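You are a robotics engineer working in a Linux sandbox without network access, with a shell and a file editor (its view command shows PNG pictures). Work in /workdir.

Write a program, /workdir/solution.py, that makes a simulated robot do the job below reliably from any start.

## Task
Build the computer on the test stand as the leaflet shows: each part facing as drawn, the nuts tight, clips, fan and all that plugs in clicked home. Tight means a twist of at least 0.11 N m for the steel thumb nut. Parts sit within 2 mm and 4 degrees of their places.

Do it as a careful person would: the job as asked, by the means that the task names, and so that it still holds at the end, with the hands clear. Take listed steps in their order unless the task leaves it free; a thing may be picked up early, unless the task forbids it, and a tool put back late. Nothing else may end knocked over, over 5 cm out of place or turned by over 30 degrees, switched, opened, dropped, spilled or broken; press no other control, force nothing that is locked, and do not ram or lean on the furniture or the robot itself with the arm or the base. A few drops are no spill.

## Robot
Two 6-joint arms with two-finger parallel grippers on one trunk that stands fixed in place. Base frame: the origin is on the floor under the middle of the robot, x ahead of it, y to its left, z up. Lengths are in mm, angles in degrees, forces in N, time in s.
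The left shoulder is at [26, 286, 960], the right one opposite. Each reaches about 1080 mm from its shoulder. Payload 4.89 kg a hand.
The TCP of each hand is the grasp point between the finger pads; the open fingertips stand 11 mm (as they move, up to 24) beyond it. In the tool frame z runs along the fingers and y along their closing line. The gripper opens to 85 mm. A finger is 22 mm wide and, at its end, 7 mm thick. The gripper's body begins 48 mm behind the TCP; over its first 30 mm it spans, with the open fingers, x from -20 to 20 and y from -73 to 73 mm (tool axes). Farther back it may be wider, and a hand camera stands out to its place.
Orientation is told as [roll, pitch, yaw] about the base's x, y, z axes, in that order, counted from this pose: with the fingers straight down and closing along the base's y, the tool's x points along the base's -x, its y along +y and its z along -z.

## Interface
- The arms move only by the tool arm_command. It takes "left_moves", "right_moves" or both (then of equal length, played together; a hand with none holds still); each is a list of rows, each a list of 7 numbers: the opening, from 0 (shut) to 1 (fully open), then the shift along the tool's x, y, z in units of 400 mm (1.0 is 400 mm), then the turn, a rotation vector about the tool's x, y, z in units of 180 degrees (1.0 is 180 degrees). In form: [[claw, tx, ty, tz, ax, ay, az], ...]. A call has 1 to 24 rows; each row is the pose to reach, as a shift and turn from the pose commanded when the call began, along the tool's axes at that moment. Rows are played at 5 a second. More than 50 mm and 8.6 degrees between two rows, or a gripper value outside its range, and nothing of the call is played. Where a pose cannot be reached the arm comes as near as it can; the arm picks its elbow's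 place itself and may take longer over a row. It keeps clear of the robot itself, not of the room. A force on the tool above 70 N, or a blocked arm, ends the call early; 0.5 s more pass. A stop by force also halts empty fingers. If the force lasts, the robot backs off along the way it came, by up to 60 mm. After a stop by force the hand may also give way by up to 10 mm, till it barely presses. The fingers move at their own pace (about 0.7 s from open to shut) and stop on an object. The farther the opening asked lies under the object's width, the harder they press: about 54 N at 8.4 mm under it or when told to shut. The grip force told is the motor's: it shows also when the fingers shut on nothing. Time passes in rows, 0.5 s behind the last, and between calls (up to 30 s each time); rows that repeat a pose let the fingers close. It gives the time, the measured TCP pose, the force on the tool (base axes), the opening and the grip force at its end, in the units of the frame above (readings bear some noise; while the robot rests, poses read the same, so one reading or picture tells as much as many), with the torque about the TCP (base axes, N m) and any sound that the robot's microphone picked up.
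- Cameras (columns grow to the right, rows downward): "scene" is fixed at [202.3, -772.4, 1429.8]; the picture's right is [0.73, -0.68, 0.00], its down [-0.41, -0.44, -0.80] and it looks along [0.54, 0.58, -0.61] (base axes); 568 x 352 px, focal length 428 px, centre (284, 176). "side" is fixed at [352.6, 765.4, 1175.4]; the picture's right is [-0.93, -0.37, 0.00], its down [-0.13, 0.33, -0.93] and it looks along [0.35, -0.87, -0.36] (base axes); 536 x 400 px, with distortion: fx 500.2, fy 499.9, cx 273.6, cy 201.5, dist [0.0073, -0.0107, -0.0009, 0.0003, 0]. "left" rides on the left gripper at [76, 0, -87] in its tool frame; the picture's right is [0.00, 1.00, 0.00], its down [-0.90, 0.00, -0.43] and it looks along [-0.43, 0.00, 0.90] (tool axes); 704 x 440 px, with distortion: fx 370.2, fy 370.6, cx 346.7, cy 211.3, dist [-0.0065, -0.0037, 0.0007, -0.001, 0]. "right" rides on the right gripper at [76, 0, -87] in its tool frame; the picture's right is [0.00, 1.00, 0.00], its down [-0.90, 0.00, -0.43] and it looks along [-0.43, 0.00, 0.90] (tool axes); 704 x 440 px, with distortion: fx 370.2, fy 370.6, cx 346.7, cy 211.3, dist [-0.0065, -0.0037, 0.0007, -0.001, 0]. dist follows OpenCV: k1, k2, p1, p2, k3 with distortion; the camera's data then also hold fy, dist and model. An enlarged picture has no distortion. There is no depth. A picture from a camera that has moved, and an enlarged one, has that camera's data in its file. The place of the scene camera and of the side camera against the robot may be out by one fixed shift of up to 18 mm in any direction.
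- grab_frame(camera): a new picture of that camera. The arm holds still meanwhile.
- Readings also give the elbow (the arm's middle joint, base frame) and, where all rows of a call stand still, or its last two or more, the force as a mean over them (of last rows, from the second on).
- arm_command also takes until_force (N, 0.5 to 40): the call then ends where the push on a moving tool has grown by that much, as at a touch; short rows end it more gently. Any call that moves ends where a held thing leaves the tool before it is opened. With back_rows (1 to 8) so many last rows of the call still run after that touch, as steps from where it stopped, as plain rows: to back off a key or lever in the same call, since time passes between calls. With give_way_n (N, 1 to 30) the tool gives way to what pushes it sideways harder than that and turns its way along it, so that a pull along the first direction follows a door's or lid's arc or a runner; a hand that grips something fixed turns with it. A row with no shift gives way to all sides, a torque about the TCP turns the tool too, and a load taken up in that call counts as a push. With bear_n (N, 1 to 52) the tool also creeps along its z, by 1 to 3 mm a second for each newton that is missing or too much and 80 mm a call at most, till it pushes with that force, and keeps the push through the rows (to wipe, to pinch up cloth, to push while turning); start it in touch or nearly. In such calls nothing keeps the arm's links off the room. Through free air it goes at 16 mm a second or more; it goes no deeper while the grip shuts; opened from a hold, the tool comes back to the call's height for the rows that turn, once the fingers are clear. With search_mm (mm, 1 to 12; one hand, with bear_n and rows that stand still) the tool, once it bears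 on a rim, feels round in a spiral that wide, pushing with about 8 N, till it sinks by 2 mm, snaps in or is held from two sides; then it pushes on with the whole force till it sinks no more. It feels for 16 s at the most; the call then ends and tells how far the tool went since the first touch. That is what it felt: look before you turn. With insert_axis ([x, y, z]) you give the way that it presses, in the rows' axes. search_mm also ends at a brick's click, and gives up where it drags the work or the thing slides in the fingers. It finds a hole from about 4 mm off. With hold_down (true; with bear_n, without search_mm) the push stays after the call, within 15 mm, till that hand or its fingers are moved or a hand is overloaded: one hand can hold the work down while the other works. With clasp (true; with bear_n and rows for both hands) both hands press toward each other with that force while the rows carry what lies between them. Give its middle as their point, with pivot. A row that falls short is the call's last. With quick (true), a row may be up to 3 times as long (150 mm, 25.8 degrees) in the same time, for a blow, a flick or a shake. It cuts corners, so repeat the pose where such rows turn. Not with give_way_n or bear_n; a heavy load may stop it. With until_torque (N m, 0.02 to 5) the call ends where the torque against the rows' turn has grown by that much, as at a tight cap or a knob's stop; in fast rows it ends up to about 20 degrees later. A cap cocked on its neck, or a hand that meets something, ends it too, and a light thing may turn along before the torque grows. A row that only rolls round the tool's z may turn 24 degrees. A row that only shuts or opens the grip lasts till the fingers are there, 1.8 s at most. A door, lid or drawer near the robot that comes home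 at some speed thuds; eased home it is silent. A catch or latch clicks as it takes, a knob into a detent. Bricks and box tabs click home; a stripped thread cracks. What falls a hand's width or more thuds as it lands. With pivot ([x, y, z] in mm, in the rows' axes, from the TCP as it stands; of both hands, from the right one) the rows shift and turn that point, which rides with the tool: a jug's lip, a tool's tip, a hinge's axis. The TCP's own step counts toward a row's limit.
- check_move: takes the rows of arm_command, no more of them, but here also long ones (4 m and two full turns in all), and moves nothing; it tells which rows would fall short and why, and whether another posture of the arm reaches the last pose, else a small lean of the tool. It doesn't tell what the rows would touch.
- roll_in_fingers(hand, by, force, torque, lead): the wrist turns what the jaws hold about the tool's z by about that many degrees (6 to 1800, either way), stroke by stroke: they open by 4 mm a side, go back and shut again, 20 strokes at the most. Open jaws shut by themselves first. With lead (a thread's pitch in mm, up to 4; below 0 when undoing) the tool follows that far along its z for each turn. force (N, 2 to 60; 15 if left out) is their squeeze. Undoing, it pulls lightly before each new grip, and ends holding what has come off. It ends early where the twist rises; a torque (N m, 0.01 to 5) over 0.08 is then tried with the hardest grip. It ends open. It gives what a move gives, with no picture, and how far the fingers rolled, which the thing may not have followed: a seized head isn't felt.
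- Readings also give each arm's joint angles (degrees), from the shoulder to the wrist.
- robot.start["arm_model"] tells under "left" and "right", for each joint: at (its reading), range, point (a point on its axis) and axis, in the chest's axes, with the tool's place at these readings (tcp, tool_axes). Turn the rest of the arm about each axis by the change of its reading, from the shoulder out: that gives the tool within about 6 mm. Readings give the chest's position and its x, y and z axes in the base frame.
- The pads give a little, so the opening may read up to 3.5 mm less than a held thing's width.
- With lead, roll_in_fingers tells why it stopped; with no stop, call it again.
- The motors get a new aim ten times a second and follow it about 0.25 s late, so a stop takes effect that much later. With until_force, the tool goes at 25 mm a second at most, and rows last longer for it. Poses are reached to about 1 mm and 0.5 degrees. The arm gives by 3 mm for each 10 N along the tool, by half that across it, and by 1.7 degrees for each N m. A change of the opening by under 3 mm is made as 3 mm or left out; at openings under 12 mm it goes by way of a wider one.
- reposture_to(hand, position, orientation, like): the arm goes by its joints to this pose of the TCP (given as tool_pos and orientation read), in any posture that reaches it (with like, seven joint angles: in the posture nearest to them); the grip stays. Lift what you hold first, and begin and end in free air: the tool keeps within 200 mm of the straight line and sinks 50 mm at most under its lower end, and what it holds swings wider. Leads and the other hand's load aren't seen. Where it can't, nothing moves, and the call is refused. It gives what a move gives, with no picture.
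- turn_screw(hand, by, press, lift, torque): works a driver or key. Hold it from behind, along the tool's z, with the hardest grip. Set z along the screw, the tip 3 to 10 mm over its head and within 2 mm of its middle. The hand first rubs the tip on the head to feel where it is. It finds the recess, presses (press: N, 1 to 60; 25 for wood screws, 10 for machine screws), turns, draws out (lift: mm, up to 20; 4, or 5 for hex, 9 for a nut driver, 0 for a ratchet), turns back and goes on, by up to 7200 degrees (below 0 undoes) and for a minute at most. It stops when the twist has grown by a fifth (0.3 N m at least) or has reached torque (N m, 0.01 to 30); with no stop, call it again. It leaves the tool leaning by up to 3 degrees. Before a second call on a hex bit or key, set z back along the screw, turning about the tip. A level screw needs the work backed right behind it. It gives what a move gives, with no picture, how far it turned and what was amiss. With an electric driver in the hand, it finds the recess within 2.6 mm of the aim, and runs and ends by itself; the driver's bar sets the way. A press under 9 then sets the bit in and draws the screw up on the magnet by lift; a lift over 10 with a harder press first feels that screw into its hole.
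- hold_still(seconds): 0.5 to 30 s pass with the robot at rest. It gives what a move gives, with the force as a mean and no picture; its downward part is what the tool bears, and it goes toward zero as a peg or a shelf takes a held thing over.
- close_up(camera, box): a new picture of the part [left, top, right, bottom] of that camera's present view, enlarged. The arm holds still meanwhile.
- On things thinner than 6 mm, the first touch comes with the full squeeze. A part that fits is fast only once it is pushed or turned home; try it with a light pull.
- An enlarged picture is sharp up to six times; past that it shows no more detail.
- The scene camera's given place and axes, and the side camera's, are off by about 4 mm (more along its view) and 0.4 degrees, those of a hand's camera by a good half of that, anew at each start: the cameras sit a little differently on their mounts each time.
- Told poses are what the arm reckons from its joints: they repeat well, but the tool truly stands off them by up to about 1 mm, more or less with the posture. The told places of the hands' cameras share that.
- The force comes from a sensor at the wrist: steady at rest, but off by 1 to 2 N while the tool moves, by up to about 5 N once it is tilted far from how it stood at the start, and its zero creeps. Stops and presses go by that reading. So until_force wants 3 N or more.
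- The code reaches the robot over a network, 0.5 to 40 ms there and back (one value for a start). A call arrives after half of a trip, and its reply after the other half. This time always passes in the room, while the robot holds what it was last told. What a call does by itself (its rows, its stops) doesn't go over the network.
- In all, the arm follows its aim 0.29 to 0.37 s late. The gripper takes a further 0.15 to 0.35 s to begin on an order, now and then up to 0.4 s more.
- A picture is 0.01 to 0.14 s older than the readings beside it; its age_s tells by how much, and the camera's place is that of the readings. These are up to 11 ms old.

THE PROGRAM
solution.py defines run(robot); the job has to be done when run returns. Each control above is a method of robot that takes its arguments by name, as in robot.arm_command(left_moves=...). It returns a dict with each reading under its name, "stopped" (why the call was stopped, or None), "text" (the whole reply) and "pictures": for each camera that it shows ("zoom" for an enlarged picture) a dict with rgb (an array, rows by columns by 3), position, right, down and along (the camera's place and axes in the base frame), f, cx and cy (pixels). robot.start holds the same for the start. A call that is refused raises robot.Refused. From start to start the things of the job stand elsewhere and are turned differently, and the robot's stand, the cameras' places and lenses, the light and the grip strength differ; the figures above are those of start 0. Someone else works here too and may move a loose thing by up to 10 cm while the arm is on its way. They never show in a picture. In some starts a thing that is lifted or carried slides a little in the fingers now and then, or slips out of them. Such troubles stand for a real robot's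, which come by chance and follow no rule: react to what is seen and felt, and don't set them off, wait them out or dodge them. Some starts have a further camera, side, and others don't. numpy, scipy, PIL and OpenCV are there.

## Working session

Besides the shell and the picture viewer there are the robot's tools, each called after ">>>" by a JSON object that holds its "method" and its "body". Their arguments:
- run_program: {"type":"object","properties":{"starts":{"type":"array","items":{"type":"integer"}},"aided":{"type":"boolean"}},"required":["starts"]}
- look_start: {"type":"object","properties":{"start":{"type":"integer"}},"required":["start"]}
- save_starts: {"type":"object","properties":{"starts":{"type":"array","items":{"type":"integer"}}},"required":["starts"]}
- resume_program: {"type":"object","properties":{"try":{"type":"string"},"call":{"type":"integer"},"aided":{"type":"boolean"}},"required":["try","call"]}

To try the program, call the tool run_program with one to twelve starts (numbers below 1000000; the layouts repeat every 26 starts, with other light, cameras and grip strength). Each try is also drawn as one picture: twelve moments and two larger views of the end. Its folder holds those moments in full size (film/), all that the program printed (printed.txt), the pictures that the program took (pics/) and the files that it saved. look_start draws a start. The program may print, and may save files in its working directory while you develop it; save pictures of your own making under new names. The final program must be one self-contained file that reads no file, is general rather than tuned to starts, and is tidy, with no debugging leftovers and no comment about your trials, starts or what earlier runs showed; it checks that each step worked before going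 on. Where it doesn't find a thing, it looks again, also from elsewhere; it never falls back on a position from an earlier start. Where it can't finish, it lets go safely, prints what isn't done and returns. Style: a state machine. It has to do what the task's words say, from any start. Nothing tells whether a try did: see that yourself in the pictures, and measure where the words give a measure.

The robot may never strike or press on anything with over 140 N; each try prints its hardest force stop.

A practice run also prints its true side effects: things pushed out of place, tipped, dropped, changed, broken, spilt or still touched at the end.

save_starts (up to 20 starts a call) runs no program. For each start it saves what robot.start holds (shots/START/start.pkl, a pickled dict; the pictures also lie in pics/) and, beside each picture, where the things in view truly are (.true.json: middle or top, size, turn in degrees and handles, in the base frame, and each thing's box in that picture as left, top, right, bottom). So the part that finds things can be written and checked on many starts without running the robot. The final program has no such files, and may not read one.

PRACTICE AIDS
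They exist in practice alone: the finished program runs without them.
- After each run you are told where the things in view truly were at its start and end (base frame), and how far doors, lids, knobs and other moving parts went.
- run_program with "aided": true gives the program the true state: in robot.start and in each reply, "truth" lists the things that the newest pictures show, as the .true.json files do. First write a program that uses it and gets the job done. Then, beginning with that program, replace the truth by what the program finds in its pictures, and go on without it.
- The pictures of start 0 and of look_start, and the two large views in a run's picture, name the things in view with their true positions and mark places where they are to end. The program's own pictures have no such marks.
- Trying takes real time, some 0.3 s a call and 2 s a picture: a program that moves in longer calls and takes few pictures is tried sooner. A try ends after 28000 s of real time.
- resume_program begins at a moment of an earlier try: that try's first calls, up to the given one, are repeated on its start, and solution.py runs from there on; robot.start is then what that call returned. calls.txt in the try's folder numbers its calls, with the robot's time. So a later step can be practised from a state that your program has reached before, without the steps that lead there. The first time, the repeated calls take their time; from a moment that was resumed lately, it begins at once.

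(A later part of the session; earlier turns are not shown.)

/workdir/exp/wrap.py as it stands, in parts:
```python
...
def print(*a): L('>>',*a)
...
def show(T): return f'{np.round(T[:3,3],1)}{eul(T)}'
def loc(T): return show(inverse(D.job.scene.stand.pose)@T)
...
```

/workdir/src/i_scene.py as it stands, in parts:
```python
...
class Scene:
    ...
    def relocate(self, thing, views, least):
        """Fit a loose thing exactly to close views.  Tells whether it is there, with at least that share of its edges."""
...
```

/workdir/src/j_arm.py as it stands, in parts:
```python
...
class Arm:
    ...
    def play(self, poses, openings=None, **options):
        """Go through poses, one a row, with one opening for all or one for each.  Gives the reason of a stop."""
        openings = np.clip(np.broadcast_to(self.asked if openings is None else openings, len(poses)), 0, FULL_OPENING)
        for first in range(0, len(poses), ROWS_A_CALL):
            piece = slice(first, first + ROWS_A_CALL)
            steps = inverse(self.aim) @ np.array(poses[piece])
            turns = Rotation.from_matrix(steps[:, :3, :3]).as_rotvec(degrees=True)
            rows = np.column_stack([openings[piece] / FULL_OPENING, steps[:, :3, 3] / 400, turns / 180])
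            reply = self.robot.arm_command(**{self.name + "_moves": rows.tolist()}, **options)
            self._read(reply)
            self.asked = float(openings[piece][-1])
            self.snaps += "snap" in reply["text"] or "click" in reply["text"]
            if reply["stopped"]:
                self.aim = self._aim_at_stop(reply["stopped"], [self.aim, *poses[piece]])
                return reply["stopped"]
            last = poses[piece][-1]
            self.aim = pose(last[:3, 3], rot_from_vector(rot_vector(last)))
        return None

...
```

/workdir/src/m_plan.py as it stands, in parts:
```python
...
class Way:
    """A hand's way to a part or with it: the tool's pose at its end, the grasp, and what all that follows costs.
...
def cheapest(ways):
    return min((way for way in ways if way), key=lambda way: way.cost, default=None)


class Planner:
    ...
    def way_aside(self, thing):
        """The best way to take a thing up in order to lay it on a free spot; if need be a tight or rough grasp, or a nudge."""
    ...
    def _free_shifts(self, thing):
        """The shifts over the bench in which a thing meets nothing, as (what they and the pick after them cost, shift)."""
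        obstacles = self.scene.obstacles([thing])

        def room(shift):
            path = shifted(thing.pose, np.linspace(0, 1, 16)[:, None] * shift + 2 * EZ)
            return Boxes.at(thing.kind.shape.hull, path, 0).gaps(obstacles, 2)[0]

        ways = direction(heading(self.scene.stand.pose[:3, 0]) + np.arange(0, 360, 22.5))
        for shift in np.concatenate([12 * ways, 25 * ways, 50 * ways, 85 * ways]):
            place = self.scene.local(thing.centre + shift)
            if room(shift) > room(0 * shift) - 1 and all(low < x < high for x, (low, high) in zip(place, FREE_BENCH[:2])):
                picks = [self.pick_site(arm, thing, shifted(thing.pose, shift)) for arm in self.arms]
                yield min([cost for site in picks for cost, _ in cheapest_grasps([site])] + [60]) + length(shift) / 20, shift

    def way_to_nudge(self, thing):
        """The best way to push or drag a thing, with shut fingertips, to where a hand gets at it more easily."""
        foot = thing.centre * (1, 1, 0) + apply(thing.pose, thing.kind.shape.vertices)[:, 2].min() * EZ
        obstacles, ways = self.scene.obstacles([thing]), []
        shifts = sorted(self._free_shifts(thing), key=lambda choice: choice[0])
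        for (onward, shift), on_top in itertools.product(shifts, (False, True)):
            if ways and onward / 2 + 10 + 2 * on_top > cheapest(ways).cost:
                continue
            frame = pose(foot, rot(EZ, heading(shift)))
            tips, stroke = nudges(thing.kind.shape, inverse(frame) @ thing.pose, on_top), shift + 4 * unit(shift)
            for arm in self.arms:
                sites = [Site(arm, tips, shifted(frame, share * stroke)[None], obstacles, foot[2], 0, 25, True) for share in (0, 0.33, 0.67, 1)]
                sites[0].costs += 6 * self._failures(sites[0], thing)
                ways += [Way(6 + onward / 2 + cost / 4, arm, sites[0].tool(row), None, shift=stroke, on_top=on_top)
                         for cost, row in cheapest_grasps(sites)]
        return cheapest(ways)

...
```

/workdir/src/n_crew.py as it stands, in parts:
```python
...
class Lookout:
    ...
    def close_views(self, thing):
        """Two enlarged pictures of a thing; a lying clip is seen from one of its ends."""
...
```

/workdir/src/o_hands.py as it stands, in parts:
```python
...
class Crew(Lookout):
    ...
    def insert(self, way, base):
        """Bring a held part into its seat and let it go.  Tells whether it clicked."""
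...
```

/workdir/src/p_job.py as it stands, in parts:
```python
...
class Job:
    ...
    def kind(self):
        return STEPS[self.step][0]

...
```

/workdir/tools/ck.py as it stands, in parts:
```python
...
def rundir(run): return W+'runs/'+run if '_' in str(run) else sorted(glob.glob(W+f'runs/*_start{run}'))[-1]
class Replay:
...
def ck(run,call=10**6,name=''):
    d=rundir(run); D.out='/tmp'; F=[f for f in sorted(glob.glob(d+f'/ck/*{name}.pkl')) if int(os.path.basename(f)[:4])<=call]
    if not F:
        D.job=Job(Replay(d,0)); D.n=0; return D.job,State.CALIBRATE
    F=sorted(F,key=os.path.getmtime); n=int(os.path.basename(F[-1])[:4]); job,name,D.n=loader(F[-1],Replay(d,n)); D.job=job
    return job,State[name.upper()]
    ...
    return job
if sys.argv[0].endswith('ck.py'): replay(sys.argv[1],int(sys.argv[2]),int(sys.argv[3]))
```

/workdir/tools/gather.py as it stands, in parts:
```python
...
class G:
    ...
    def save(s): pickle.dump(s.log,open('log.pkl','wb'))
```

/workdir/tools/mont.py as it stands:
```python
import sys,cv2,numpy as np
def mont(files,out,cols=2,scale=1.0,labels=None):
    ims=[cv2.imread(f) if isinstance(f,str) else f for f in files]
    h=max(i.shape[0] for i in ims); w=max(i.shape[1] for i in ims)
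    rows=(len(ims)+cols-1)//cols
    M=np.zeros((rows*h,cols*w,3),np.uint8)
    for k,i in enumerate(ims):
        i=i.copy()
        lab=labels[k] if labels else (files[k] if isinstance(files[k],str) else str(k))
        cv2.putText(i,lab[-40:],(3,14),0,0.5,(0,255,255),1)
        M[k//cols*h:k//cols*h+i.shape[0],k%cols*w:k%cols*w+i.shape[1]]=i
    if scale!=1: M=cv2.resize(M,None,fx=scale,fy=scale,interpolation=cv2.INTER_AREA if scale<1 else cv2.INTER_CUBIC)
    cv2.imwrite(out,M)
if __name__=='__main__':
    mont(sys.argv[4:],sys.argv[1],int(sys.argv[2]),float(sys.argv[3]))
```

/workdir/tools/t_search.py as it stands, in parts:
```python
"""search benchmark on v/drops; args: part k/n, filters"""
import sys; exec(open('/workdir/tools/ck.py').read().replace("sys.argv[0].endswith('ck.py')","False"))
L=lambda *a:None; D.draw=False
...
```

```bash
cd /workdir && tools/lg 050_start66 945 1240 190 | head -190
```

```text
[945]      at [0.2 0.  4.4] [0.2 0.6 0.1] F [-2.7  1.9 37.8] 
[946] TXT heard: snap
[946]      at [ 0.3 -0.2 -0.3] [0.1 1.  0.1] F [ 1.8  1.5 33. ] 
[949] CHECK memory module step 11 t=2430 cpu=102 
[950]   register [-0.1 -0.2  0.3] [-0.   0.2  0.3]
[950]   seat error [0.5 0.5 0.6]
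[950] >> memory module fitted
[950] CHOOSE  step 12 t=2430 cpu=102 
[950] LOCATE memory module step 12 t=2430 cpu=102 
[954]   relocate memory module True 1.17 [370.5  25.6   6.1][-0.   0.1  0. ] moved [ 0.5  0.  -1.7] err 
[954]   way_to_seat r11/t0/w6 in part [-0.   0.  50.7][180.  -0. -90.] 0.0s
[954] PICK memory module step 12 t=2437 cpu=103 
[956]   pregrasp [-0.6  0.1  0.3] open 20.4
[958]   feel {'until_force': 6} False [-0.2  0.2 -0.4] F [-0.6 -0.5  0.4]
[959]   grips True 6.5 6.4
[960]   grips True 6.5 6.4
[960] INSERT memory module step 12 t=2449 cpu=103 r4/t0/w6 in part [-0.   0.  50.7][180.  -0. -90.]
[961] STOP stopped in row 12 (right hand): the held thing left the tool; the commanded pose is now the measured one
[961] >> insert: the right arm was stopped: stopped in row 12 (right hand): the held thing left the tool; the commanded pose is now the measured one
[962] CHOOSE  step 12 t=2454 cpu=103 
[962] SEARCH  step 12 t=2454 cpu=103 
[966]   discovered [('memory module', 0.67, [91, -2, 30])] missing []
[966] CHOOSE  step 12 t=2462 cpu=119 
[966] LOCATE memory module step 12 t=2462 cpu=119 
[970]   relocate memory module True 0.63 [106.9  -1.5  29.8][ 49.9 -89.6 -46.9] moved [-0.4 -0.1 -0.3] err 
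[970]   way_to_seat r33/t0/w31 in part [22.3 -0.  15.5][ 90.   0. -90.] 0.1s
[970] PICK memory module step 12 t=2485 cpu=120 
[972]   pregrasp [-0.5  0.   1.7] open 41.0
[974]   feel {'until_force': 6} False [-0.1  0.  -0.3] F [0.  0.2 0. ]
[975]   grips False 0.0 31.0
[977] >> pick: the fingers did not shut on the part as planned
[979] CHOOSE memory module step 12 t=2504 cpu=120 
[979] LOCATE memory module step 12 t=2504 cpu=120 
[983]   relocate memory module True 0.58 [116.   -0.3  29.5][ 124.3  -89.7 -121.8] moved [ 1.3 -9.1 -0.5] err 
[983]   way_to_seat r34/t0/w31 in part [22.3 13.  15.5][ 90.   0. -90.] 0.2s
[983] PICK memory module step 12 t=2511 cpu=122 
[985]   pregrasp [-0.5  0.1  1.4] open 45.0
[988]   feel {'until_force': 6} False [0.7 0.4 0.5] F [-0.3  0.2  0.1]
[989] STOP stopped in row 1 (right hand): the held thing left the tool; the commanded pose is now the measured one
[989] >> pick: the right arm was stopped: stopped in row 1 (right hand): the held thing left the tool; the commanded pose is now the measured one
[991] CHOOSE memory module step 12 t=2528 cpu=123 
[991] LOCATE memory module step 12 t=2528 cpu=123 
[995]   relocate memory module True 0.42 [152.8  -9.8  23. ][  0.4 -72.5  -0.3] moved [ -8.8 -37.5  -1.8] err 
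[995]   way_to_seat r30/t17/w31 in part [20.  -0.  15.5][ 90.   0. -90.] 0.1s
[995] PICK memory module step 12 t=2535 cpu=124 
[997]   pregrasp [-0.   0.7 -0.5] open 45.0
[999]   feel {'until_force': 6} False [ 0.7 -0.  -0.2] F [-0.5 -0.5  0.6]
[1000]   grips False 0.0 31.0
[1002] >> pick: the fingers did not shut on the part as planned
[1004] CHOOSE memory module step 12 t=2556 cpu=125 
[1004] LOCATE memory module step 12 t=2556 cpu=125 
[1004] CHOOSE  step 12 t=2556 cpu=125 
[1004] SEARCH  step 12 t=2556 cpu=125 
[1008]   discovered [('memory module', 0.74, [132, 1, 6])] missing []
[1008] CHOOSE  step 12 t=2564 cpu=139 
[1008] LOCATE memory module step 12 t=2564 cpu=139 
[1012]   relocate memory module True 0.77 [146.9   0.4  -0.3][  1.6 -72.1  -1.5] moved [-0.2 -0.1 -1.5] err 
[1012]   relocate graphics card True 0.62 [236.3  53.2  26.1][ 90.5  -0.  -31.3] moved [ 0.6 -1.1 -0.1] err 
[1012]   way_to_seat NONE 0.0s
[1012]   way_to_nudge r42/t0 shift [ -0. -16.  -0.] 0.7s
[1012]   way_aside r42/t0 shift [ -0. -16.  -0.] 1.0s
[1012] NUDGE memory module step 12 t=2584 cpu=141 
[1015]   feel {'until_force': 4.0} True [ 0.6 -0.1  4.9] F [-0.6  0.2  1. ]
[1017]   feel {'until_force': 19.0} False [ 0.7 -0.2 -0.7] F [-0.6  0.6 -0.7]
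[1019] CHOOSE memory module step 12 t=2600 cpu=141 
[1019] LOCATE memory module step 12 t=2600 cpu=141 
[1023]   relocate memory module True 0.76 [146.9   0.4  -0.6][  1.7 -72.4  -1.6] moved [-0.  12.3 -0.4] err 
[1023]   way_to_seat NONE 0.0s
[1023]   way_to_nudge r42/t12 shift [ -0. -16.  -0.] 0.8s
[1023]   way_aside r42/t12 shift [ -0. -16.  -0.] 1.0s
[1023] NUDGE memory module step 12 t=2606 cpu=144 
[1026]   feel {'until_force': 4.0} True [-0.4 -0.3  2.9] F [ 0.  -0.2  0.8]
[1028]   feel {'until_force': 19.0} False [-0.1  0.7 -0.1] F [-0.3  0.1  2. ]
[1030] CHOOSE memory module step 12 t=2626 cpu=144 
[1030] LOCATE memory module step 12 t=2626 cpu=144 
[1034]   relocate memory module True 0.66 [156.9  -0.4   2.9][-174.7  -89.6  175.2] moved [-0.8  2.  -1.3] err 
[1034] LOCATE graphics card step 12 t=2633 cpu=144 
[1038]   relocate graphics card True 0.65 [235.9  53.4  25.8][ 91.2   0.4 -31.2] moved [ 0.3  0.4 -0.7] err 
[1038]   way_aside r8/t1/w57 in part [-2.5 13.3 28.7][ -90.    0. -180.] 0.1s
[1038] PICK graphics card step 12 t=2641 cpu=144 
[1041]   pregrasp [-0.1  1.2  0.4] open 71.4
[1043]   feel {'until_force': 6} False [-0.1  0.5 -0.1] F [-0.7  0.7  0.1]
[1044]   grips True 58.0 57.4
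[1045]   grips True 58.0 57.4
[1045] PUT_DOWN graphics card step 12 t=2657 cpu=145 r14/t1/w57 in part [-2.5 13.3 28.7][ -90.    0. -180.]
[1047]   feel {'until_force': 4.0} True [ 0.3 -0.1  9.9] F [-0.9  0.4  0.3]
[1050] CHOOSE graphics card step 12 t=2669 cpu=145 
[1050] LOCATE memory module step 12 t=2669 cpu=145 
[1054]   relocate memory module True 0.70 [156.8  -0.5   2.8][-179.7  -89.2 -179.8] moved [-0.1  0.1 -0.2] err 
[1054]   way_to_seat NONE 0.0s
[1054]   way_to_nudge r41/t0 shift [16. -0.  0.] 0.5s
[1054]   way_aside r41/t0 shift [16. -0.  0.] 0.6s
[1054] NUDGE memory module step 12 t=2676 cpu=146 
[1057]   feel {'until_force': 4.0} True [-0.4 -0.3  6.5] F [0.4 0.2 1.3]
[1059]   feel {'until_force': 19.0} True [-11.3  -0.1   3.8] F [-0.8  0.5  1.5]
[1061] CHOOSE memory module step 12 t=2691 cpu=146 
[1061] LOCATE memory module step 12 t=2691 cpu=146 
[1065]   relocate memory module True 0.74 [156.9  -0.3   2.8][-175.   -89.3  175.5] moved [-0.  -0.1  0. ] err 
[1065]   way_to_seat NONE 0.0s
[1065]   way_to_nudge r42/t0 shift [16. -0.  0.] 0.6s
[1065]   way_aside r42/t0 shift [16. -0.  0.] 0.8s
[1065] NUDGE memory module step 12 t=2700 cpu=147 
[1069]   feel {'until_force': 4.0} True [0.3 0.2 6.5] F [-0.8  0.4  1. ]
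[1071]   feel {'until_force': 19.0} True [-10.3   0.4   3.9] F [0.3 0.9 1.7]
[1073] CHOOSE memory module step 12 t=2718 cpu=147 
[1073] LOCATE memory module step 12 t=2718 cpu=147 
[1077]   relocate memory module True 0.71 [156.7  -0.2   2.9][-175.8  -89.1  176.3] moved [-1.1  0.2 -0. ] err 
[1077]   way_to_seat NONE 0.0s
[1077]   way_to_nudge r43/t12 shift [-16.   0.   0.] 0.8s
[1077]   way_aside r43/t12 shift [-16.   0.   0.] 1.0s
[1077] NUDGE memory module step 12 t=2725 cpu=148 
[1080]   feel {'until_force': 4.0} True [ 0.3 -0.9  5.2] F [-0.3 -0.1  1. ]
[1082]   feel {'until_force': 19.0} False [2.7 0.2 3.9] F [3.3 0.6 7. ]
[1084] CHOOSE memory module step 12 t=2740 cpu=148 
[1084] LOCATE memory module step 12 t=2740 cpu=148 
[1088]   relocate memory module True 0.76 [157.   -0.4   3.1][ 179.8  -89.5 -179.3] moved [ 9.7 -0.4  0.3] err 
[1088]   way_to_seat NONE 0.1s
[1088]   way_to_nudge r43/t12 shift [-16.   0.   0.] 1.0s
[1088]   way_aside r43/t12 shift [-16.   0.   0.] 1.2s
[1088] NUDGE memory module step 12 t=2747 cpu=152 
[1092]   feel {'until_force': 4.0} True [-0.5 -0.4  5.7] F [-0.1 -0.3  0.3]
[1094]   feel {'until_force': 19.0} False [3.2 0.  3.6] F [2.8 0.4 6.6]
[1096] CHOOSE memory module step 12 t=2766 cpu=152 
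[1096] LOCATE memory module step 12 t=2766 cpu=152 
[1100]   relocate memory module True 0.73 [156.8  -0.3   2.8][-179.9  -89.4 -179.6] moved [ 9.5  0.2 -0.2] err 
[1100]   way_to_seat NONE 0.1s
[1100]   way_to_nudge r43/t12 shift [-16.   0.   0.] 1.0s
[1100]   way_aside r43/t12 shift [-16.   0.   0.] 1.2s
[1100] NUDGE memory module step 12 t=2773 cpu=155 
[1103]   feel {'until_force': 4.0} True [ 0.4 -0.9  5.8] F [-0.3  0.7  0.5]
[1105]   feel {'until_force': 19.0} False [2.1 0.5 3.8] F [4.1 0.7 7.2]
[1107] CHOOSE memory module step 12 t=2792 cpu=155 
[1107] LOCATE memory module step 12 t=2792 cpu=155 
[1111]   relocate memory module True 0.73 [156.8  -0.3   3. ][-175.2  -89.3  175.7] moved [10.5  0.   0.1] err 
[1111]   way_to_seat NONE 0.1s
[1111]   way_to_nudge r43/t0 shift [-16.   0.   0.] 1.3s
[1111]   way_aside r43/t0 shift [-16.   0.   0.] 1.5s
[1111] NUDGE memory module step 12 t=2801 cpu=159 
[1115]   feel {'until_force': 4.0} True [0.3 0.6 6.4] F [-0.8  0.4  1.4]
[1117]   feel {'until_force': 19.0} False [1.3 0.2 3.8] F [ 3.5 -0.2  8.2]
[1119] CHOOSE memory module step 12 t=2823 cpu=159 
[1119] LOCATE memory module step 12 t=2823 cpu=159 
[1123]   relocate memory module True 0.69 [157.   -0.4   2.9][ 175.1  -89.2 -174.6] moved [11.  -0.2 -0.1] err 
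[1123]   way_to_seat NONE 0.1s
[1123]   way_to_nudge r43/t0 shift [-16.   0.   0.] 1.0s
[1123]   way_aside r43/t0 shift [-16.   0.   0.] 1.2s
[1123] NUDGE memory module step 12 t=2830 cpu=163 
[1126]   feel {'until_force': 4.0} True [0.1 0.5 6.4] F [-1.   1.4  1. ]
[1128]   feel {'until_force': 19.0} False [1.8 0.2 4.1] F [ 2.9 -0.2  5.8]
[1130] CHOOSE memory module step 12 t=2850 cpu=163 
[1130] LOCATE memory module step 12 t=2850 cpu=163 
[1134]   relocate memory module True 0.64 [156.6  -0.3   2.8][-179.   -89.   179.5] moved [10.9  0.3 -0.1] err 
[1134]   way_to_seat NONE 0.1s
[1134]   way_to_nudge r43/t0 shift [-16.   0.   0.] 0.8s
[1134]   way_aside r43/t0 shift [-16.   0.   0.] 1.1s
[1134] NUDGE memory module step 12 t=2857 cpu=167 
[1137]   feel {'until_force': 4.0} True [0.2 0.4 6.5] F [-1.   0.6  1.4]
[1139]   feel {'until_force': 19.0} False [ 1.5 -0.1  3.9] F [4.3 0.  7. ]
[1141] CHOOSE memory module step 12 t=2875 cpu=167 
[1141] LOCATE memory module step 12 t=2875 cpu=167 
[1141] CHOOSE  step 12 t=2875 cpu=167 
[1141] SEARCH  step 12 t=2875 cpu=167 
[1145]   discovered [('memory module', 0.78, [141, 0, 5])] missing []
[1145] CHOOSE  step 12 t=2882 cpu=178 
[1145] LOCATE memory module step 12 t=2882 cpu=178 
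[1149]   relocate memory module True 0.72 [156.7  -0.5   3. ][-174.   -89.2  174.5] moved [-0.6 -0.1 -1.9] err 
[1149]   way_to_seat NONE 0.0s
[1149]   way_to_nudge r41/t0 shift [16. -0.  0.] 0.4s
[1149]   way_aside r41/t0 shift [16. -0.  0.] 0.6s
[1149] NUDGE memory module step 12 t=2900 cpu=179 
[1153]   feel {'until_force': 4.0} True [0.1 0.1 6.3] F [-1.5  0.   0.8]
[1155]   feel {'until_force': 19.0} True [-11.8   0.4   3.7] F [-1.4  1.4  0.2]
[1157] CHOOSE memory module step 12 t=2918 cpu=179 
[1157] LOCATE memory module step 12 t=2918 cpu=179 
[1161]   relocate memory module True 0.69 [156.9  -0.5   2.8][ 179.9  -89.2 -179.4] moved [ 0.  -0.2 -0.2] err 
[1161]   way_to_seat NONE 0.0s
[1161]   way_to_nudge r41/t0 shift [16. -0.  0.] 0.5s
[1161]   way_aside r41/t0 shift [16. -0.  0.] 0.7s
[1161] NUDGE memory module step 12 t=2924 cpu=180 
[1164]   feel {'until_force': 4.0} True [-0.1 -0.1  6.7] F [-0.9  1.   1.6]
[1166]   feel {'until_force': 19.0} True [-13.2   0.2   3.8] F [-0.2  0.8  0.7]
[1168] CHOOSE memory module step 12 t=2939 cpu=180 
[1168] LOCATE memory module step 12 t=2939 cpu=180 
[1172]   relocate memory module True 0.72 [156.8  -0.3   2.7][-174.5  -89.3  175.1] moved [ 0.2  0.1 -0. ] err 
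[1172]   way_to_seat NONE 0.0s
[1172]   way_to_nudge r42/t0 shift [-16.   0.   0.] 0.8s
[1172]   way_aside r42/t0 shift [-16.   0.   0.] 1.0s
[1172] NUDGE memory module step 12 t=2948 cpu=181 
[1175]   feel {'until_force': 4.0} True [0.  0.2 6.5] F [-0.7  1.   0.8]
[1177]   feel {'until_force': 19.0} False [2.5 0.5 4. ] F [3.  0.1 6.6]
```

```bash
cd /workdir && python tools/mont.py /tmp/m.jpg 2 0.55 runs/050_start66/o/0970* runs/050_start66/o/0972* runs/050_start66/o/0983* runs/050_start66/o/0985* runs/050_start66/o/0995* runs/050_start66/o/0997* runs/050_start66/o/1012*memory* runs/050_start66/o/1034* runs/050_start66/o/1054* runs/050_start66/o/1172* && python -c "
from PIL import Image; im=Image.open('/tmp/m.jpg'); print(im.size); im.save('/tmp/m.png')"; grep -n "def memory_shape" -A12 src/d_models.py; grep -n "def stand_shape" -A12 src/d_models.py; grep -n "def rack_shape" -A14 src/d_models.py; cat src/f_clear.py
```

```text
(1549, 1210)
139:def memory_shape():
140-    return Shape([box(square(1.9), square(133.4), (0, 5.9), GOLD),
141-                  box(square(6.35), (-54, 66.7), (5.9, 31), MEMORY_GREEN),
142-                  box(square(6.35), (-66.7, -54), (5.9, 31), WHITE)])
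143-
144-
145-def power_shape():
146-    return Shape([box(square(6.7), square(50.1), (0, 6.1), WHITE), box(square(10.6), square(52.2), (6.1, 14.1), WHITE),
147-                  box((-3.1, -1.1), square(52.1), (14.1, 38), CARD_GOLD),
148-                  box(decal(-3.1), square(44.4), (17.7, 34.1), WHITE)]
149-                 + [cylinder("z", (14.1, 35), (2, y), 5.9, COPPER if y < 0 else BLACK, sides=16)
150-                    for y in (-20, -12, 4, 12, 20)])
151-
95:def stand_shape():
96-    """The test stand; its origin lies on the bench under the middle of the four studs."""
97-    solids = [box(square(249.6), (-104.7, 104.2), (4.8, 6), PLATE), box((-122, -118), (-14, 69), (6, 52), ORANGE)]
98-    for hole in BOARD_HOLES:
99-        solids += [cylinder("z", (6, 18), hole, 10, BRASS, sides=6), cylinder("z", (18, 26.6), hole, 4.05, STEEL),
100-                   cylinder("z", (26.6, 28.1), hole, 4.05, STEEL, 2)]
101-    return Shape(solids)
102-
103-
104-def nut_shape():
105-    return Shape([cylinder("z", (0, 10), (0, 0), 16.1, STEEL), cylinder("z", (-0.03, 10.03), (0, 0), 4.4, HOLE, sides=16)])
106-
107-
187:def rack_shape():
188-    slots = (((-43, 89), (81, 3)), ((-43, 39), (27, 3)), ((-43, -9), (41, 3)), ((76, -84), (8, 51)))
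189-    return Shape([box(square(230), square(240), (0, 13.5), WOOD)]
190-                 + [slab(centre, size, decal(13.5), WOOD_SHADE) for centre, size in slots])
191-
192-
193-def block_shape():
194-    return Shape([box(square(185), square(92), (0, 12), WOOD)]
195-                 + [slab((x, 23), (size, size), decal(12), WOOD_SHADE) for x, size in ((-70, 14), (-25, 14), (20, 6))])
196-
197-
198-def rest_shape():
199-    return Shape([slab((x, 0), (18, 160), (0, 14), WOOD) for x in (-73, 73)] + [slab((0, 0), (128, 20), (0, 14), WOOD)])
200-
201-


# ----------------------------------------------------------------------------
# Keeping clear: oriented boxes and the gaps between them.
# ----------------------------------------------------------------------------

class Boxes:
    """Oriented boxes; tags tell what each belongs to."""

    def __init__(self, centres, axes, halves, tags):
        self.centres, self.axes, self.halves, self.tags = centres, axes, halves, tags
        self.extents = np.einsum("nij,nj->ni", np.abs(axes), halves)

    @staticmethod
    def at(spans, poses, tag=None):
        """Boxes given as x, y and z spans, at each of the poses; tagged with the pose's number by default."""
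        spans, poses = np.asarray(spans, float), np.reshape(poses, (-1, 4, 4))
        centres = np.einsum("pij,nj->pni", poses[:, :3, :3], spans.mean(2)) + poses[:, None, :3, 3]
        tags = np.repeat(np.arange(len(poses)) if tag is None else [tag] * len(poses), len(spans))
        return Boxes(centres.reshape(-1, 3), np.repeat(poses[:, :3, :3], len(spans), 0),
                     np.tile(np.abs(spans[:, :, 1] - spans[:, :, 0]) / 2, (len(poses), 1)), tags)

    @staticmethod
    def joined(groups):
        return Boxes(*(np.concatenate([getattr(g, name) for g in groups]) for name in ("centres", "axes", "halves", "tags")))

    def near_pairs(self, other, within):
        """The pairs that may be nearer than within: own indices, the other's, and their gaps (below 0 in overlap)."""
        low, high = self.centres - self.extents - within, self.centres + self.extents + within
        other_low, other_high = other.centres - other.extents, other.centres + other.extents
        around = np.flatnonzero(np.all((other_high > low.min(0)) & (other_low < high.max(0)), axis=1))
        near = np.ones((len(low), len(around)), bool)
        for k in range(3):
            near &= (other_high[around, k] > low[:, k, None]) & (other_low[around, k] < high[:, k, None])
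        i, j = np.nonzero(near)
        j = around[j]
        turn = self.axes[i].transpose(0, 2, 1) @ other.axes[j]
        shift = np.einsum("pki,pk->pi", self.axes[i], other.centres[j] - self.centres[i])
        a, b, size = self.halves[i], other.halves[j], np.abs(turn)
        on_own = np.abs(shift) - a - np.einsum("pij,pj->pi", size, b)
        on_other = np.abs(np.einsum("pij,pi->pj", turn, shift)) - b - np.einsum("pij,pi->pj", size, a)
        one, two = [1, 2, 0], [2, 0, 1]
        on_edges = (np.abs(shift[:, two, None] * turn[:, one] - shift[:, one, None] * turn[:, two])
                    - a[:, one, None] * size[:, two] - a[:, two, None] * size[:, one]
                    - b[:, None, one] * size[:, :, two] - b[:, None, two] * size[:, :, one])
        sine = np.sqrt(np.maximum(1 - turn ** 2, 0))
        on_edges = np.where(sine > 0.02, on_edges / np.maximum(sine, 0.02), -1e9).reshape(-1, 9)
        return i, j, np.hstack([on_own, on_other, on_edges]).max(1)

    def gaps(self, other, within):
        """For each of the own tags 0, 1, ... the smallest gap to the other boxes, or within if that is less."""
        smallest = np.full(self.tags.max() + 1, float(within))
        i, _, gap = self.near_pairs(other, within)
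        np.minimum.at(smallest, self.tags[i], gap)
        return smallest


def finger_spans(opening, squeezed=None):
    """Boxes round the fingers in the tool's frame; with squeezed, round all they sweep on shutting that far."""
    inner = (opening if squeezed is None else squeezed) / 2
    face, tip = opening / 2, fingertip_reach(2 * inner)
    spans = []
    for sign in (-1, 1):
        spans += [((-11, 11), (sign * inner, sign * (face + 7)), (tip - 39, tip)),
                  ((-7.5, 7.5), (sign * (inner + 6), sign * (face + 13.2)), (tip - 41, tip - 6.3))]
    return spans


def body_spans(opening):
    """Boxes round the rest of the hand: knuckles, palm, housing, sensor box, camera, its stalk, and the wrist."""
    tip, knuckle, link = fingertip_reach(opening), 47 + 0.36 * opening, 66 + 0.13 * opening
    spans = [((-16, 16), (sign * opening / 2, sign * knuckle), (tip - 58, tip - 39)) for sign in (-1, 1)]
    return spans + [((-21, 21), (-link, link), (-96, tip - 58)), ((-38, 38), (-42, 42), (-165, -96)),
                    ((-57, -30), (-20, 20), (-122, -82)), ((60, 102), (-16, 16), (-117, -82)),
                    ((37, 70), (-8, 8), (-128, -100)), ((-41, 41), (-41, 41), (-295, -165))]


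def link_boxes(kinematics, postures):
    """Boxes round upper arm, forearm and the two wrist links, tagged by posture."""
    elbow, first, second, third, inward = kinematics.chain(postures)[1]
    starts = np.concatenate([kinematics.base + 138 * inward, elbow, first, second])
    ends = np.concatenate([elbow + 138 * inward, first, second, third])
    radii = np.repeat([65.0, 52.0, 46.0, 46.0], len(postures))
    return Boxes((starts + ends) / 2, frame_zy(ends - starts, np.concatenate([inward, inward, third - second, inward])),
                 np.column_stack([radii, radii, length(ends - starts) / 2 + radii + 8]), np.tile(np.arange(len(postures)), 4))
```

View /tmp/m.png

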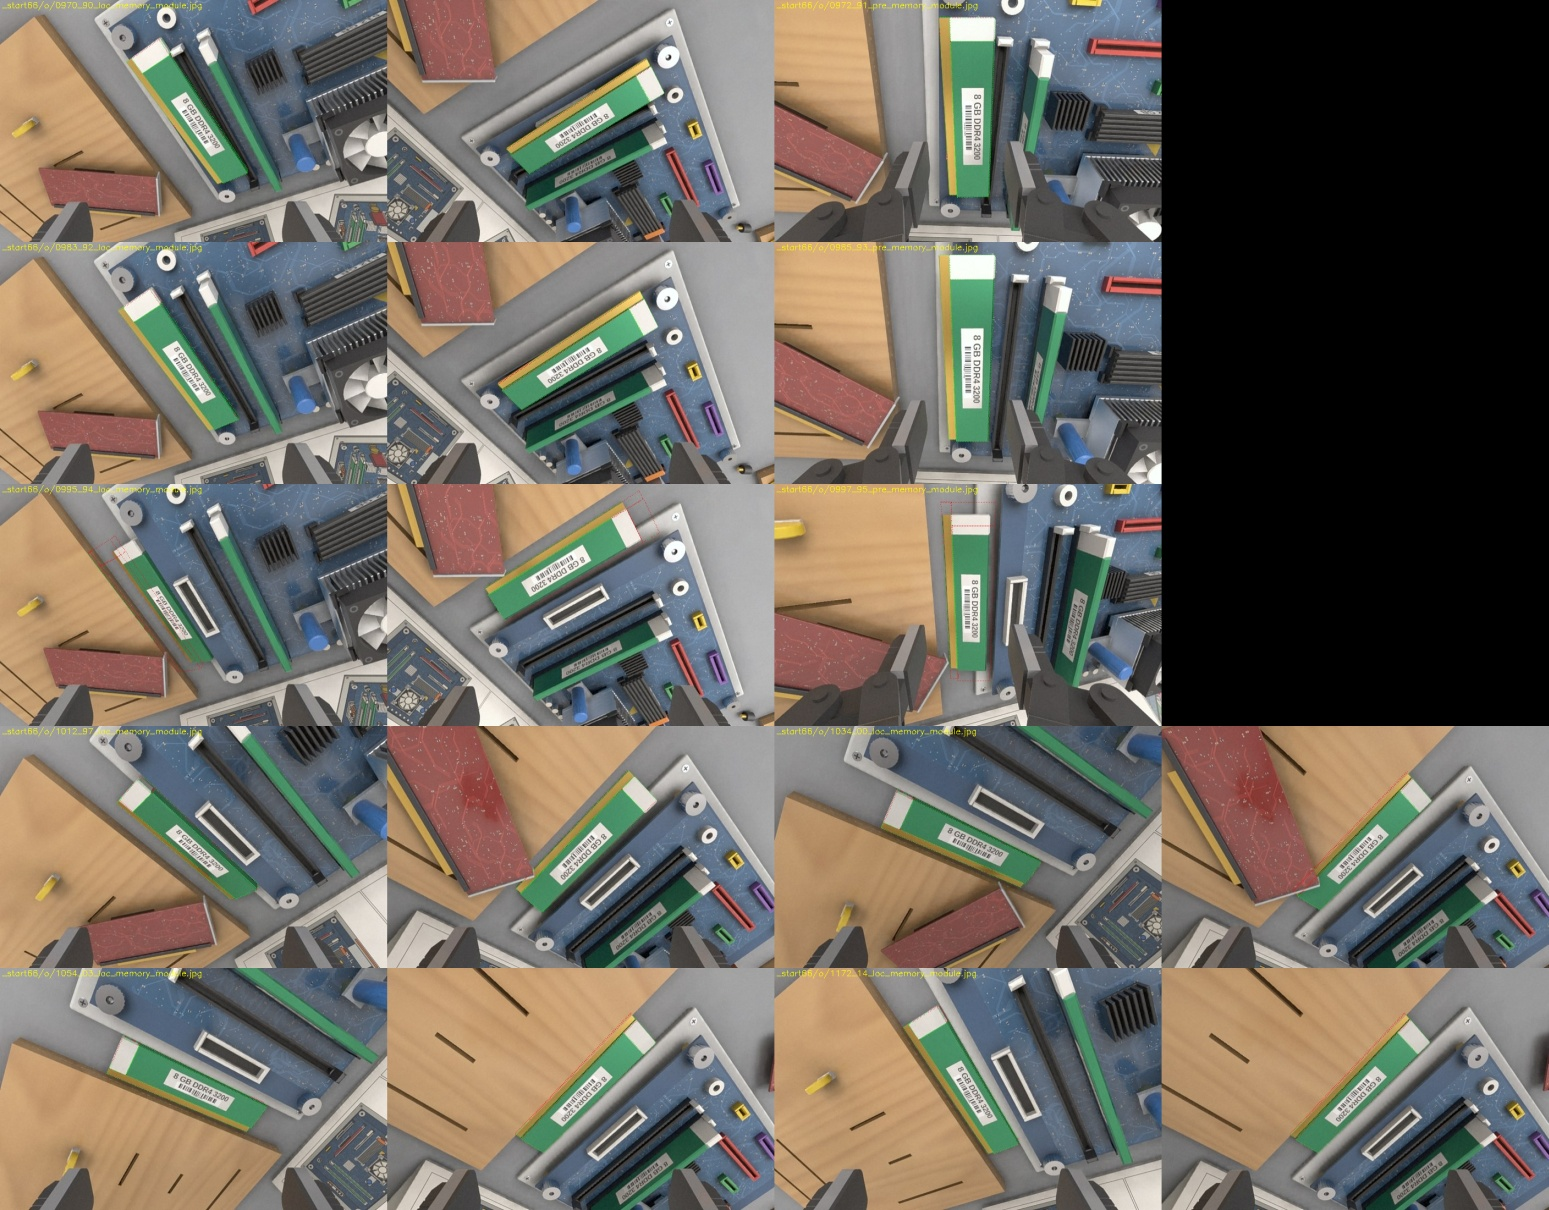

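```bash
cd /workdir && for d in runs/0[345]*; do n=$(grep -c "NUDGE" $d/log.txt 2>/dev/null); [ "${n:-0}" -gt 0 ] && echo $d $n; done; tools/lg 050_start82 0 2000 170 | grep -B3 -A6 "NUDGE" | head -60
```

```text
runs/039_start26 4
runs/039_start32 2
runs/041_start52 1
runs/042_start1 1
runs/042_start12 2
runs/042_start19 1
runs/042_start3 1
runs/042_start5 1
runs/042_start6 1
runs/042_start7 4
runs/042_start9 18
runs/049_start58 1
runs/050_start66 18
runs/050_start69 3
runs/050_start82 1
[148]   relocate power module True 0.69 [120.8  85.7  12.8][177.9 -75.3  -0.8] moved [-0.3  1.3 -1.1] err 
[148]   way_to_nudge r15/t0 shift [-29.  -0.  -0.] 0.4s
[148]   way_aside r15/t0 shift [-29.  -0.  -0.] 1.5s
[148] NUDGE power module step 0 t=288 cpu=20 
[151]   feel {'until_force': 4.0} True [0.3 0.1 6.3] F [0.6 0.2 1.4]
[153]   feel {'until_force': 19.0} False [1.4 0.  2.1] F [ 1.8 -1.4  6. ]
[155] CHOOSE power module step 0 t=305 cpu=20 
[155] LOCATE power module step 0 t=305 cpu=20 
[159]   relocate power module True 0.67 [121.1  57.4  10.3][-179.9  -79.    -1.5] moved [-3.6 -0.6 -1.4] err 
[159]   way_aside r6/t1/w52 in part [16.6  0.  16.4][  0. -80.   0.] 0.1s
```

```bash
cd /workdir && export OMP_NUM_THREADS=1 && cat > /tmp/t1.py <<'E'
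exec(open('/workdir/tools/ck.py').read().replace("if sys.argv[0]","if 0 and sys.argv[0]"))
R=Replay(rundir('050_start66'),1054)
for n,name,r in R.R[:30]:
    if name=='arm_command': print(n,r['right_tool_pos'],r['right_orientation'],r['right_ft_force'],r['right_opening'],r['stopped'])
job,st=ck('050_start66',1050,'locate')
for t in job.scene.things: print(t.kind.name,loc(t.pose))
print(show(job.scene.stand.pose))
E
python /tmp/t1.py 2>&1 | cut -c1-260; python -c "
from PIL import Image; im=Image.open('runs/050_start66/o/'+[f for f in __import__('os').listdir('runs/050_start66/o') if f.startswith('1054')][0]); im.save('/tmp/m.png')"
```

```text
1055 [864.0, -261.6, 794.9] [0.1, 0.1, 90.0] [-0.6, 0.4, 0.7] 0.0 None
1056 [864.2, -261.5, 792.0] [0.1, 0.1, 90.0] [-1.0, 0.3, 1.0] 0.0 None
1057 [863.9, -261.7, 770.3] [0.1, 0.1, 90.0] [0.4, 0.2, 1.3] 0.0 stopped in row 11 (right hand): the force on the tool changed by as much as was asked; the commanded pose now lies on the row's line, as far along as the tool got
1058 [863.8, -261.8, 770.3] [-0.1, 0.0, 90.0] [1.4, 2.0, 7.6] 0.0 None
1059 [868.0, -261.9, 770.2] [0.1, 0.1, 90.0] [-0.8, 0.5, 1.5] 0.0 stopped in row 4 (right hand): the force on the tool changed by as much as was asked; the commanded pose now lies on the row's line, as far along as the tool got
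1060 [867.4, -261.7, 774.0] [0.1, 0.1, 90.0] [-0.4, 1.3, 0.2] 0.0 None
1061 [867.5, -261.6, 799.0] [0.1, 0.1, 90.0] [-0.6, 1.3, -0.1] 0.0 None
1062 [858.1, -241.9, 872.1] [-7.4, -8.2, -28.7] [-0.6, -0.1, -0.4] 85.2 None
1064 [874.3, -289.3, 870.1] [10.5, -7.3, 43.7] [0.1, 1.2, 0.0] 85.2 None
1066 [863.8, -260.9, 794.0] [0.1, -0.1, -89.8] [-0.2, 0.5, 0.3] 0.0 None
1067 [864.6, -262.2, 792.2] [0.1, -0.1, -90.3] [-0.7, 1.0, 0.4] 0.0 None
1068 [864.9, -261.6, 791.3] [-0.1, 0.2, -90.0] [-1.1, 0.8, 0.5] 0.0 None
1069 [864.8, -261.3, 770.3] [-0.1, 0.2, -90.0] [-0.8, 0.4, 1.0] 0.0 stopped in row 11 (right hand): the force on the tool changed by as much as was asked; the commanded pose now lies on the row's line, as far along as the tool got
1070 [864.7, -261.3, 770.3] [-0.1, 0.1, -90.0] [-2.6, 0.1, 7.9] 0.0 None
1071 [869.9, -261.0, 770.3] [-0.2, 0.0, -90.1] [0.3, 0.9, 1.7] 0.0 stopped in row 4 (right hand): the force on the tool changed by as much as was asked; the commanded pose now lies on the row's line, as far along as the tool got
1072 [869.3, -260.9, 774.6] [-0.3, 0.1, -90.1] [-1.4, 0.6, 0.1] 0.0 None
1073 [869.7, -260.9, 799.4] [-0.2, 0.1, -90.1] [0.2, 0.3, -0.5] 0.0 None
1074 [838.6, -259.7, 871.1] [8.0, -7.7, -60.8] [-0.4, 0.2, 0.1] 84.8 None
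1076 [876.3, -289.7, 870.9] [10.4, -7.4, 43.6] [-1.2, 1.1, -0.2] 84.8 None
1078 [864.2, -267.9, 795.9] [11.9, 0.2, 0.0] [-0.3, 0.9, 0.2] 0.0 None
1079 [864.3, -266.9, 792.8] [11.9, 0.2, 0.0] [-0.3, 1.1, 0.1] 0.0 None
1080 [864.8, -262.2, 770.5] [11.9, 0.2, 0.0] [-0.3, -0.1, 1.0] 0.0 stopped in row 11 (right hand): the force on the tool changed by as much as was asked; the commanded pose now lies on the row's line, as far along as the tool got
1081 [864.8, -262.0, 770.4] [11.6, 0.3, 0.0] [0.4, 0.1, 7.0] 0.0 None
1082 [850.9, -261.9, 770.5] [11.6, 0.1, 0.0] [3.3, 0.6, 7.0] 0.0 None
1083 [848.6, -261.3, 770.8] [11.5, 0.6, 0.0] [0.0, 0.5, 0.3] 0.0 None
1084 [848.4, -267.1, 795.3] [11.5, 0.6, 0.0] [-0.8, 0.9, 0.0] 0.0 None
test stand [0. 0. 0.][0. 0. 0.]
leaflet [-10.7 133.4   4.2][57.8 -0.6 -1. ]
mainboard [ 0.   0.  20.4][0. 0. 0.]
rack [274.9  -8.    0.9][0.  0.1 0.2]
block [-284.1 -158.9    0.3][-0.  -0.2  0. ]
graphics card [ -26.2 -164.5   15.3][91.1 -0.5 59.8]
network card [ 291.8 -206.5    5.7][ 89.7   6.  128.3]
diagnostic card [-308.1 -184.6   18.9][  90.6    3.4 -176.9]
cooler [-22.   48.   29.3][0. 0. 0.]
fan [-22.   48.   61.4][0. 0. 0.]
memory module [52. 12. 21.][0. 0. 0.]
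power module [-213.7 -164.8   18.7][-175.6  -86.6  116.6]
storage stick [-40.   -2.   22.2][0. 0. 0.]
processor [-22.   48.   24.3][0. 0. 0.]
cooler clip [24.  48.  35.4][0. 0. 0.]
cooler clip [-68.   48.   35.4][0. 0. 0.]
coin cell [232.5 -65.3   9.6][  -0.4   -2.  -178.1]
beeper [-163.1  -91.6    7.7][-100.   -78.8  150.6]
thumb nut [-103.   -83.    20.4][0. 0. 0.]
thumb nut [103.  -83.   20.4][0. 0. 0.]
thumb nut [-103.    83.    20.4][0. 0. 0.]
pedestal [-132.2 -179.9    0. ][ 0.   0.  83.7]
board rest [-273.8   19.7   -0.4][ -0.1  -0.8 180. ]
thumb nut [103.   83.   20.4][0. 0. 0.]
memory module [156.9  -0.4   2.9][-174.7  -89.6  175.2]
[ 865.  -120.1  740.8][  0.   0. -90.]
```

View /tmp/m.png

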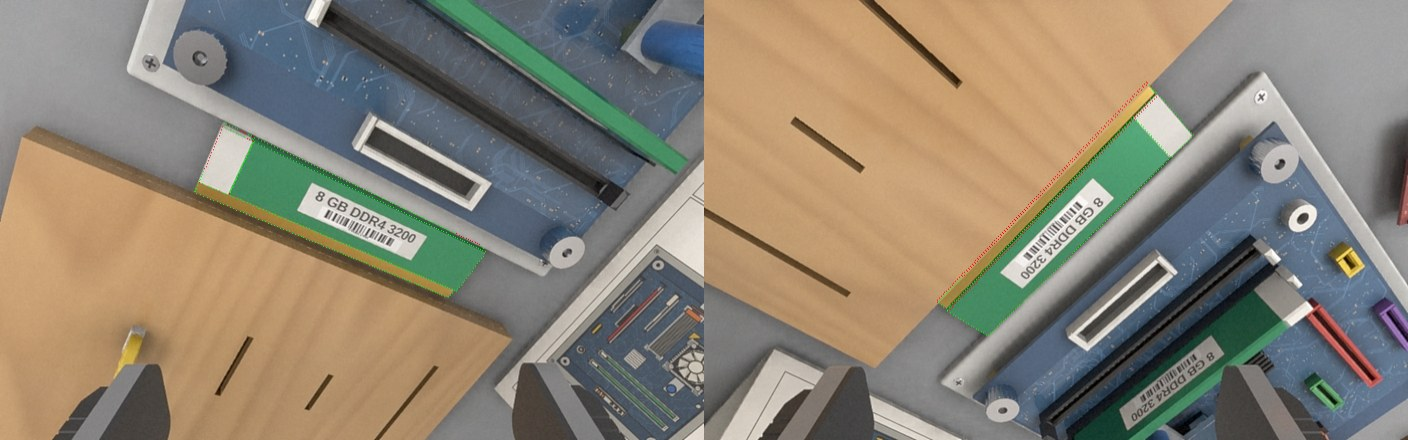

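```bash
cd /workdir && export OMP_NUM_THREADS=1 && cat > /tmp/e.py <<'E'
import sys; sys.path.insert(0,'tools'); from ed import *
sub('m_plan.py','''        for shift in np.concatenate([12 * ways, 25 * ways, 50 * ways, 85 * ways]):''','''        for shift in np.concatenate([span * ways for span in (12, 25, 50, 85, 130)]):''')
sub('m_plan.py','''        """The best way to push or drag a thing, with shut fingertips, to where a hand gets at it more easily."""''','''        """The best way to push or drag a thing, with shut fingertips, to where a hand gets at it more easily.

        Fingertips may slide on a smooth top, so each failure makes dragging dearer.
        """''')
sub('m_plan.py','''            if ways and onward / 2 + 10 + 2 * on_top > cheapest(ways).cost:
                continue
''','''            basic = 6 + onward / 2 + 6 * on_top * len(thing.failed_grasps)
            if ways and basic + 4 + 2 * on_top > cheapest(ways).cost:
                continue
''')
sub('m_plan.py','''Way(6 + onward / 2 + cost / 4, arm''','''Way(basic + cost / 4, arm''')
E
python /tmp/e.py; cat > /tmp/t1.py <<'E'
exec(open('/workdir/tools/ck.py').read().replace("if sys.argv[0]","if 0 and sys.argv[0]"))
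for call in (1008,1050):
  job,st=ck('050_start66',call,'locate'); th=job.thing; P=job.crew.planner
  views=job.crew.close_views(th); job.scene.relocate(th,views,0.4)
  print([(round(c),np.round(s).tolist()) for c,s in sorted(P._free_shifts(th),key=lambda x:x[0])][:8])
  th.failed_grasps=[]
  for k in range(4):
    w=P.way_aside(th); print(w.on_top,loc(w.tool)); th.failed_grasps.append(w.tool)
E
python /tmp/t1.py 2>&1 | cut -c1-260
```

```text
[1012]   relocate memory module True 0.77 [146.9   0.4  -0.3][  1.6 -72.1  -1.5] moved [-0.2 -0.1 -1.5] err 
[(61, [-0.0, -12.0, -0.0]), (61, [5.0, -11.0, 0.0]), (61, [8.0, -8.0, 0.0]), (61, [11.0, -5.0, 0.0]), (61, [12.0, -0.0, 0.0]), (61, [-12.0, 0.0, 0.0]), (61, [-11.0, -5.0, -0.0]), (61, [-8.0, -8.0, -0.0])]
[1012]   way_to_nudge r42/t0 shift [ -0. -16.  -0.] 0.8s
[1012]   way_aside r42/t0 shift [ -0. -16.  -0.] 1.0s
True [132.2   0.4  35.8][-180.    0.  -90.]
[1012]   way_to_nudge r48/t12 shift [ -0. -16.  -0.] 0.9s
[1012]   way_aside r48/t12 shift [ -0. -16.  -0.] 1.1s
True [133.3  -0.3  38.2][-173.9   10.4    0.6]
[1012]   way_to_nudge r54/t12 shift [ -0. -16.  -0.] 0.9s
[1012]   way_aside r54/t12 shift [ -0. -16.  -0.] 1.2s
True [133.3  -0.3  38.2][ 173.9  -10.4 -179.4]
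[1012]   way_to_nudge r60/t0 shift [ 11.3 -11.3   0. ] 1.1s
[1012]   way_aside r60/t0 shift [ 11.3 -11.3   0. ] 1.4s
True [132.2   0.4  35.8][180.   0.  45.]
[1054]   relocate memory module True 0.70 [156.8  -0.5   2.8][-179.7  -89.2 -179.8] moved [-0.1  0.1 -0.2] err 
[(22, [-130.0, 0.0, 0.0]), (61, [12.0, -0.0, 0.0]), (61, [-12.0, 0.0, 0.0]), (61, [25.0, -0.0, 0.0]), (61, [-25.0, 0.0, 0.0]), (62, [50.0, -0.0, 0.0]), (62, [-50.0, 0.0, 0.0]), (64, [-85.0, 0.0, 0.0])]
[1054]   way_to_nudge r22/t0 shift [-134.    0.    0.] 0.2s
[1054]   way_aside r22/t0 shift [-134.    0.    0.] 0.4s
True [141.3  -0.6  28.9][180.   0.  -0.]
[1054]   way_to_nudge r28/t0 shift [-134.    0.    0.] 0.3s
[1054]   way_aside r28/t0 shift [-134.    0.    0.] 0.4s
True [141.3  -0.6  28.9][180.   0. 180.]
[1054]   way_to_nudge r34/t0 shift [-134.    0.    0.] 0.2s
[1054]   way_aside r34/t0 shift [-134.    0.    0.] 0.4s
False [141.3  80.7  23.7][180.   0. 180.]
[1054]   way_to_nudge r34/t0 shift [-134.    0.    0.] 0.2s
[1054]   way_aside r34/t0 shift [-134.    0.    0.] 0.4s
False [141.3  80.7  23.7][180.   0.  -0.]
```

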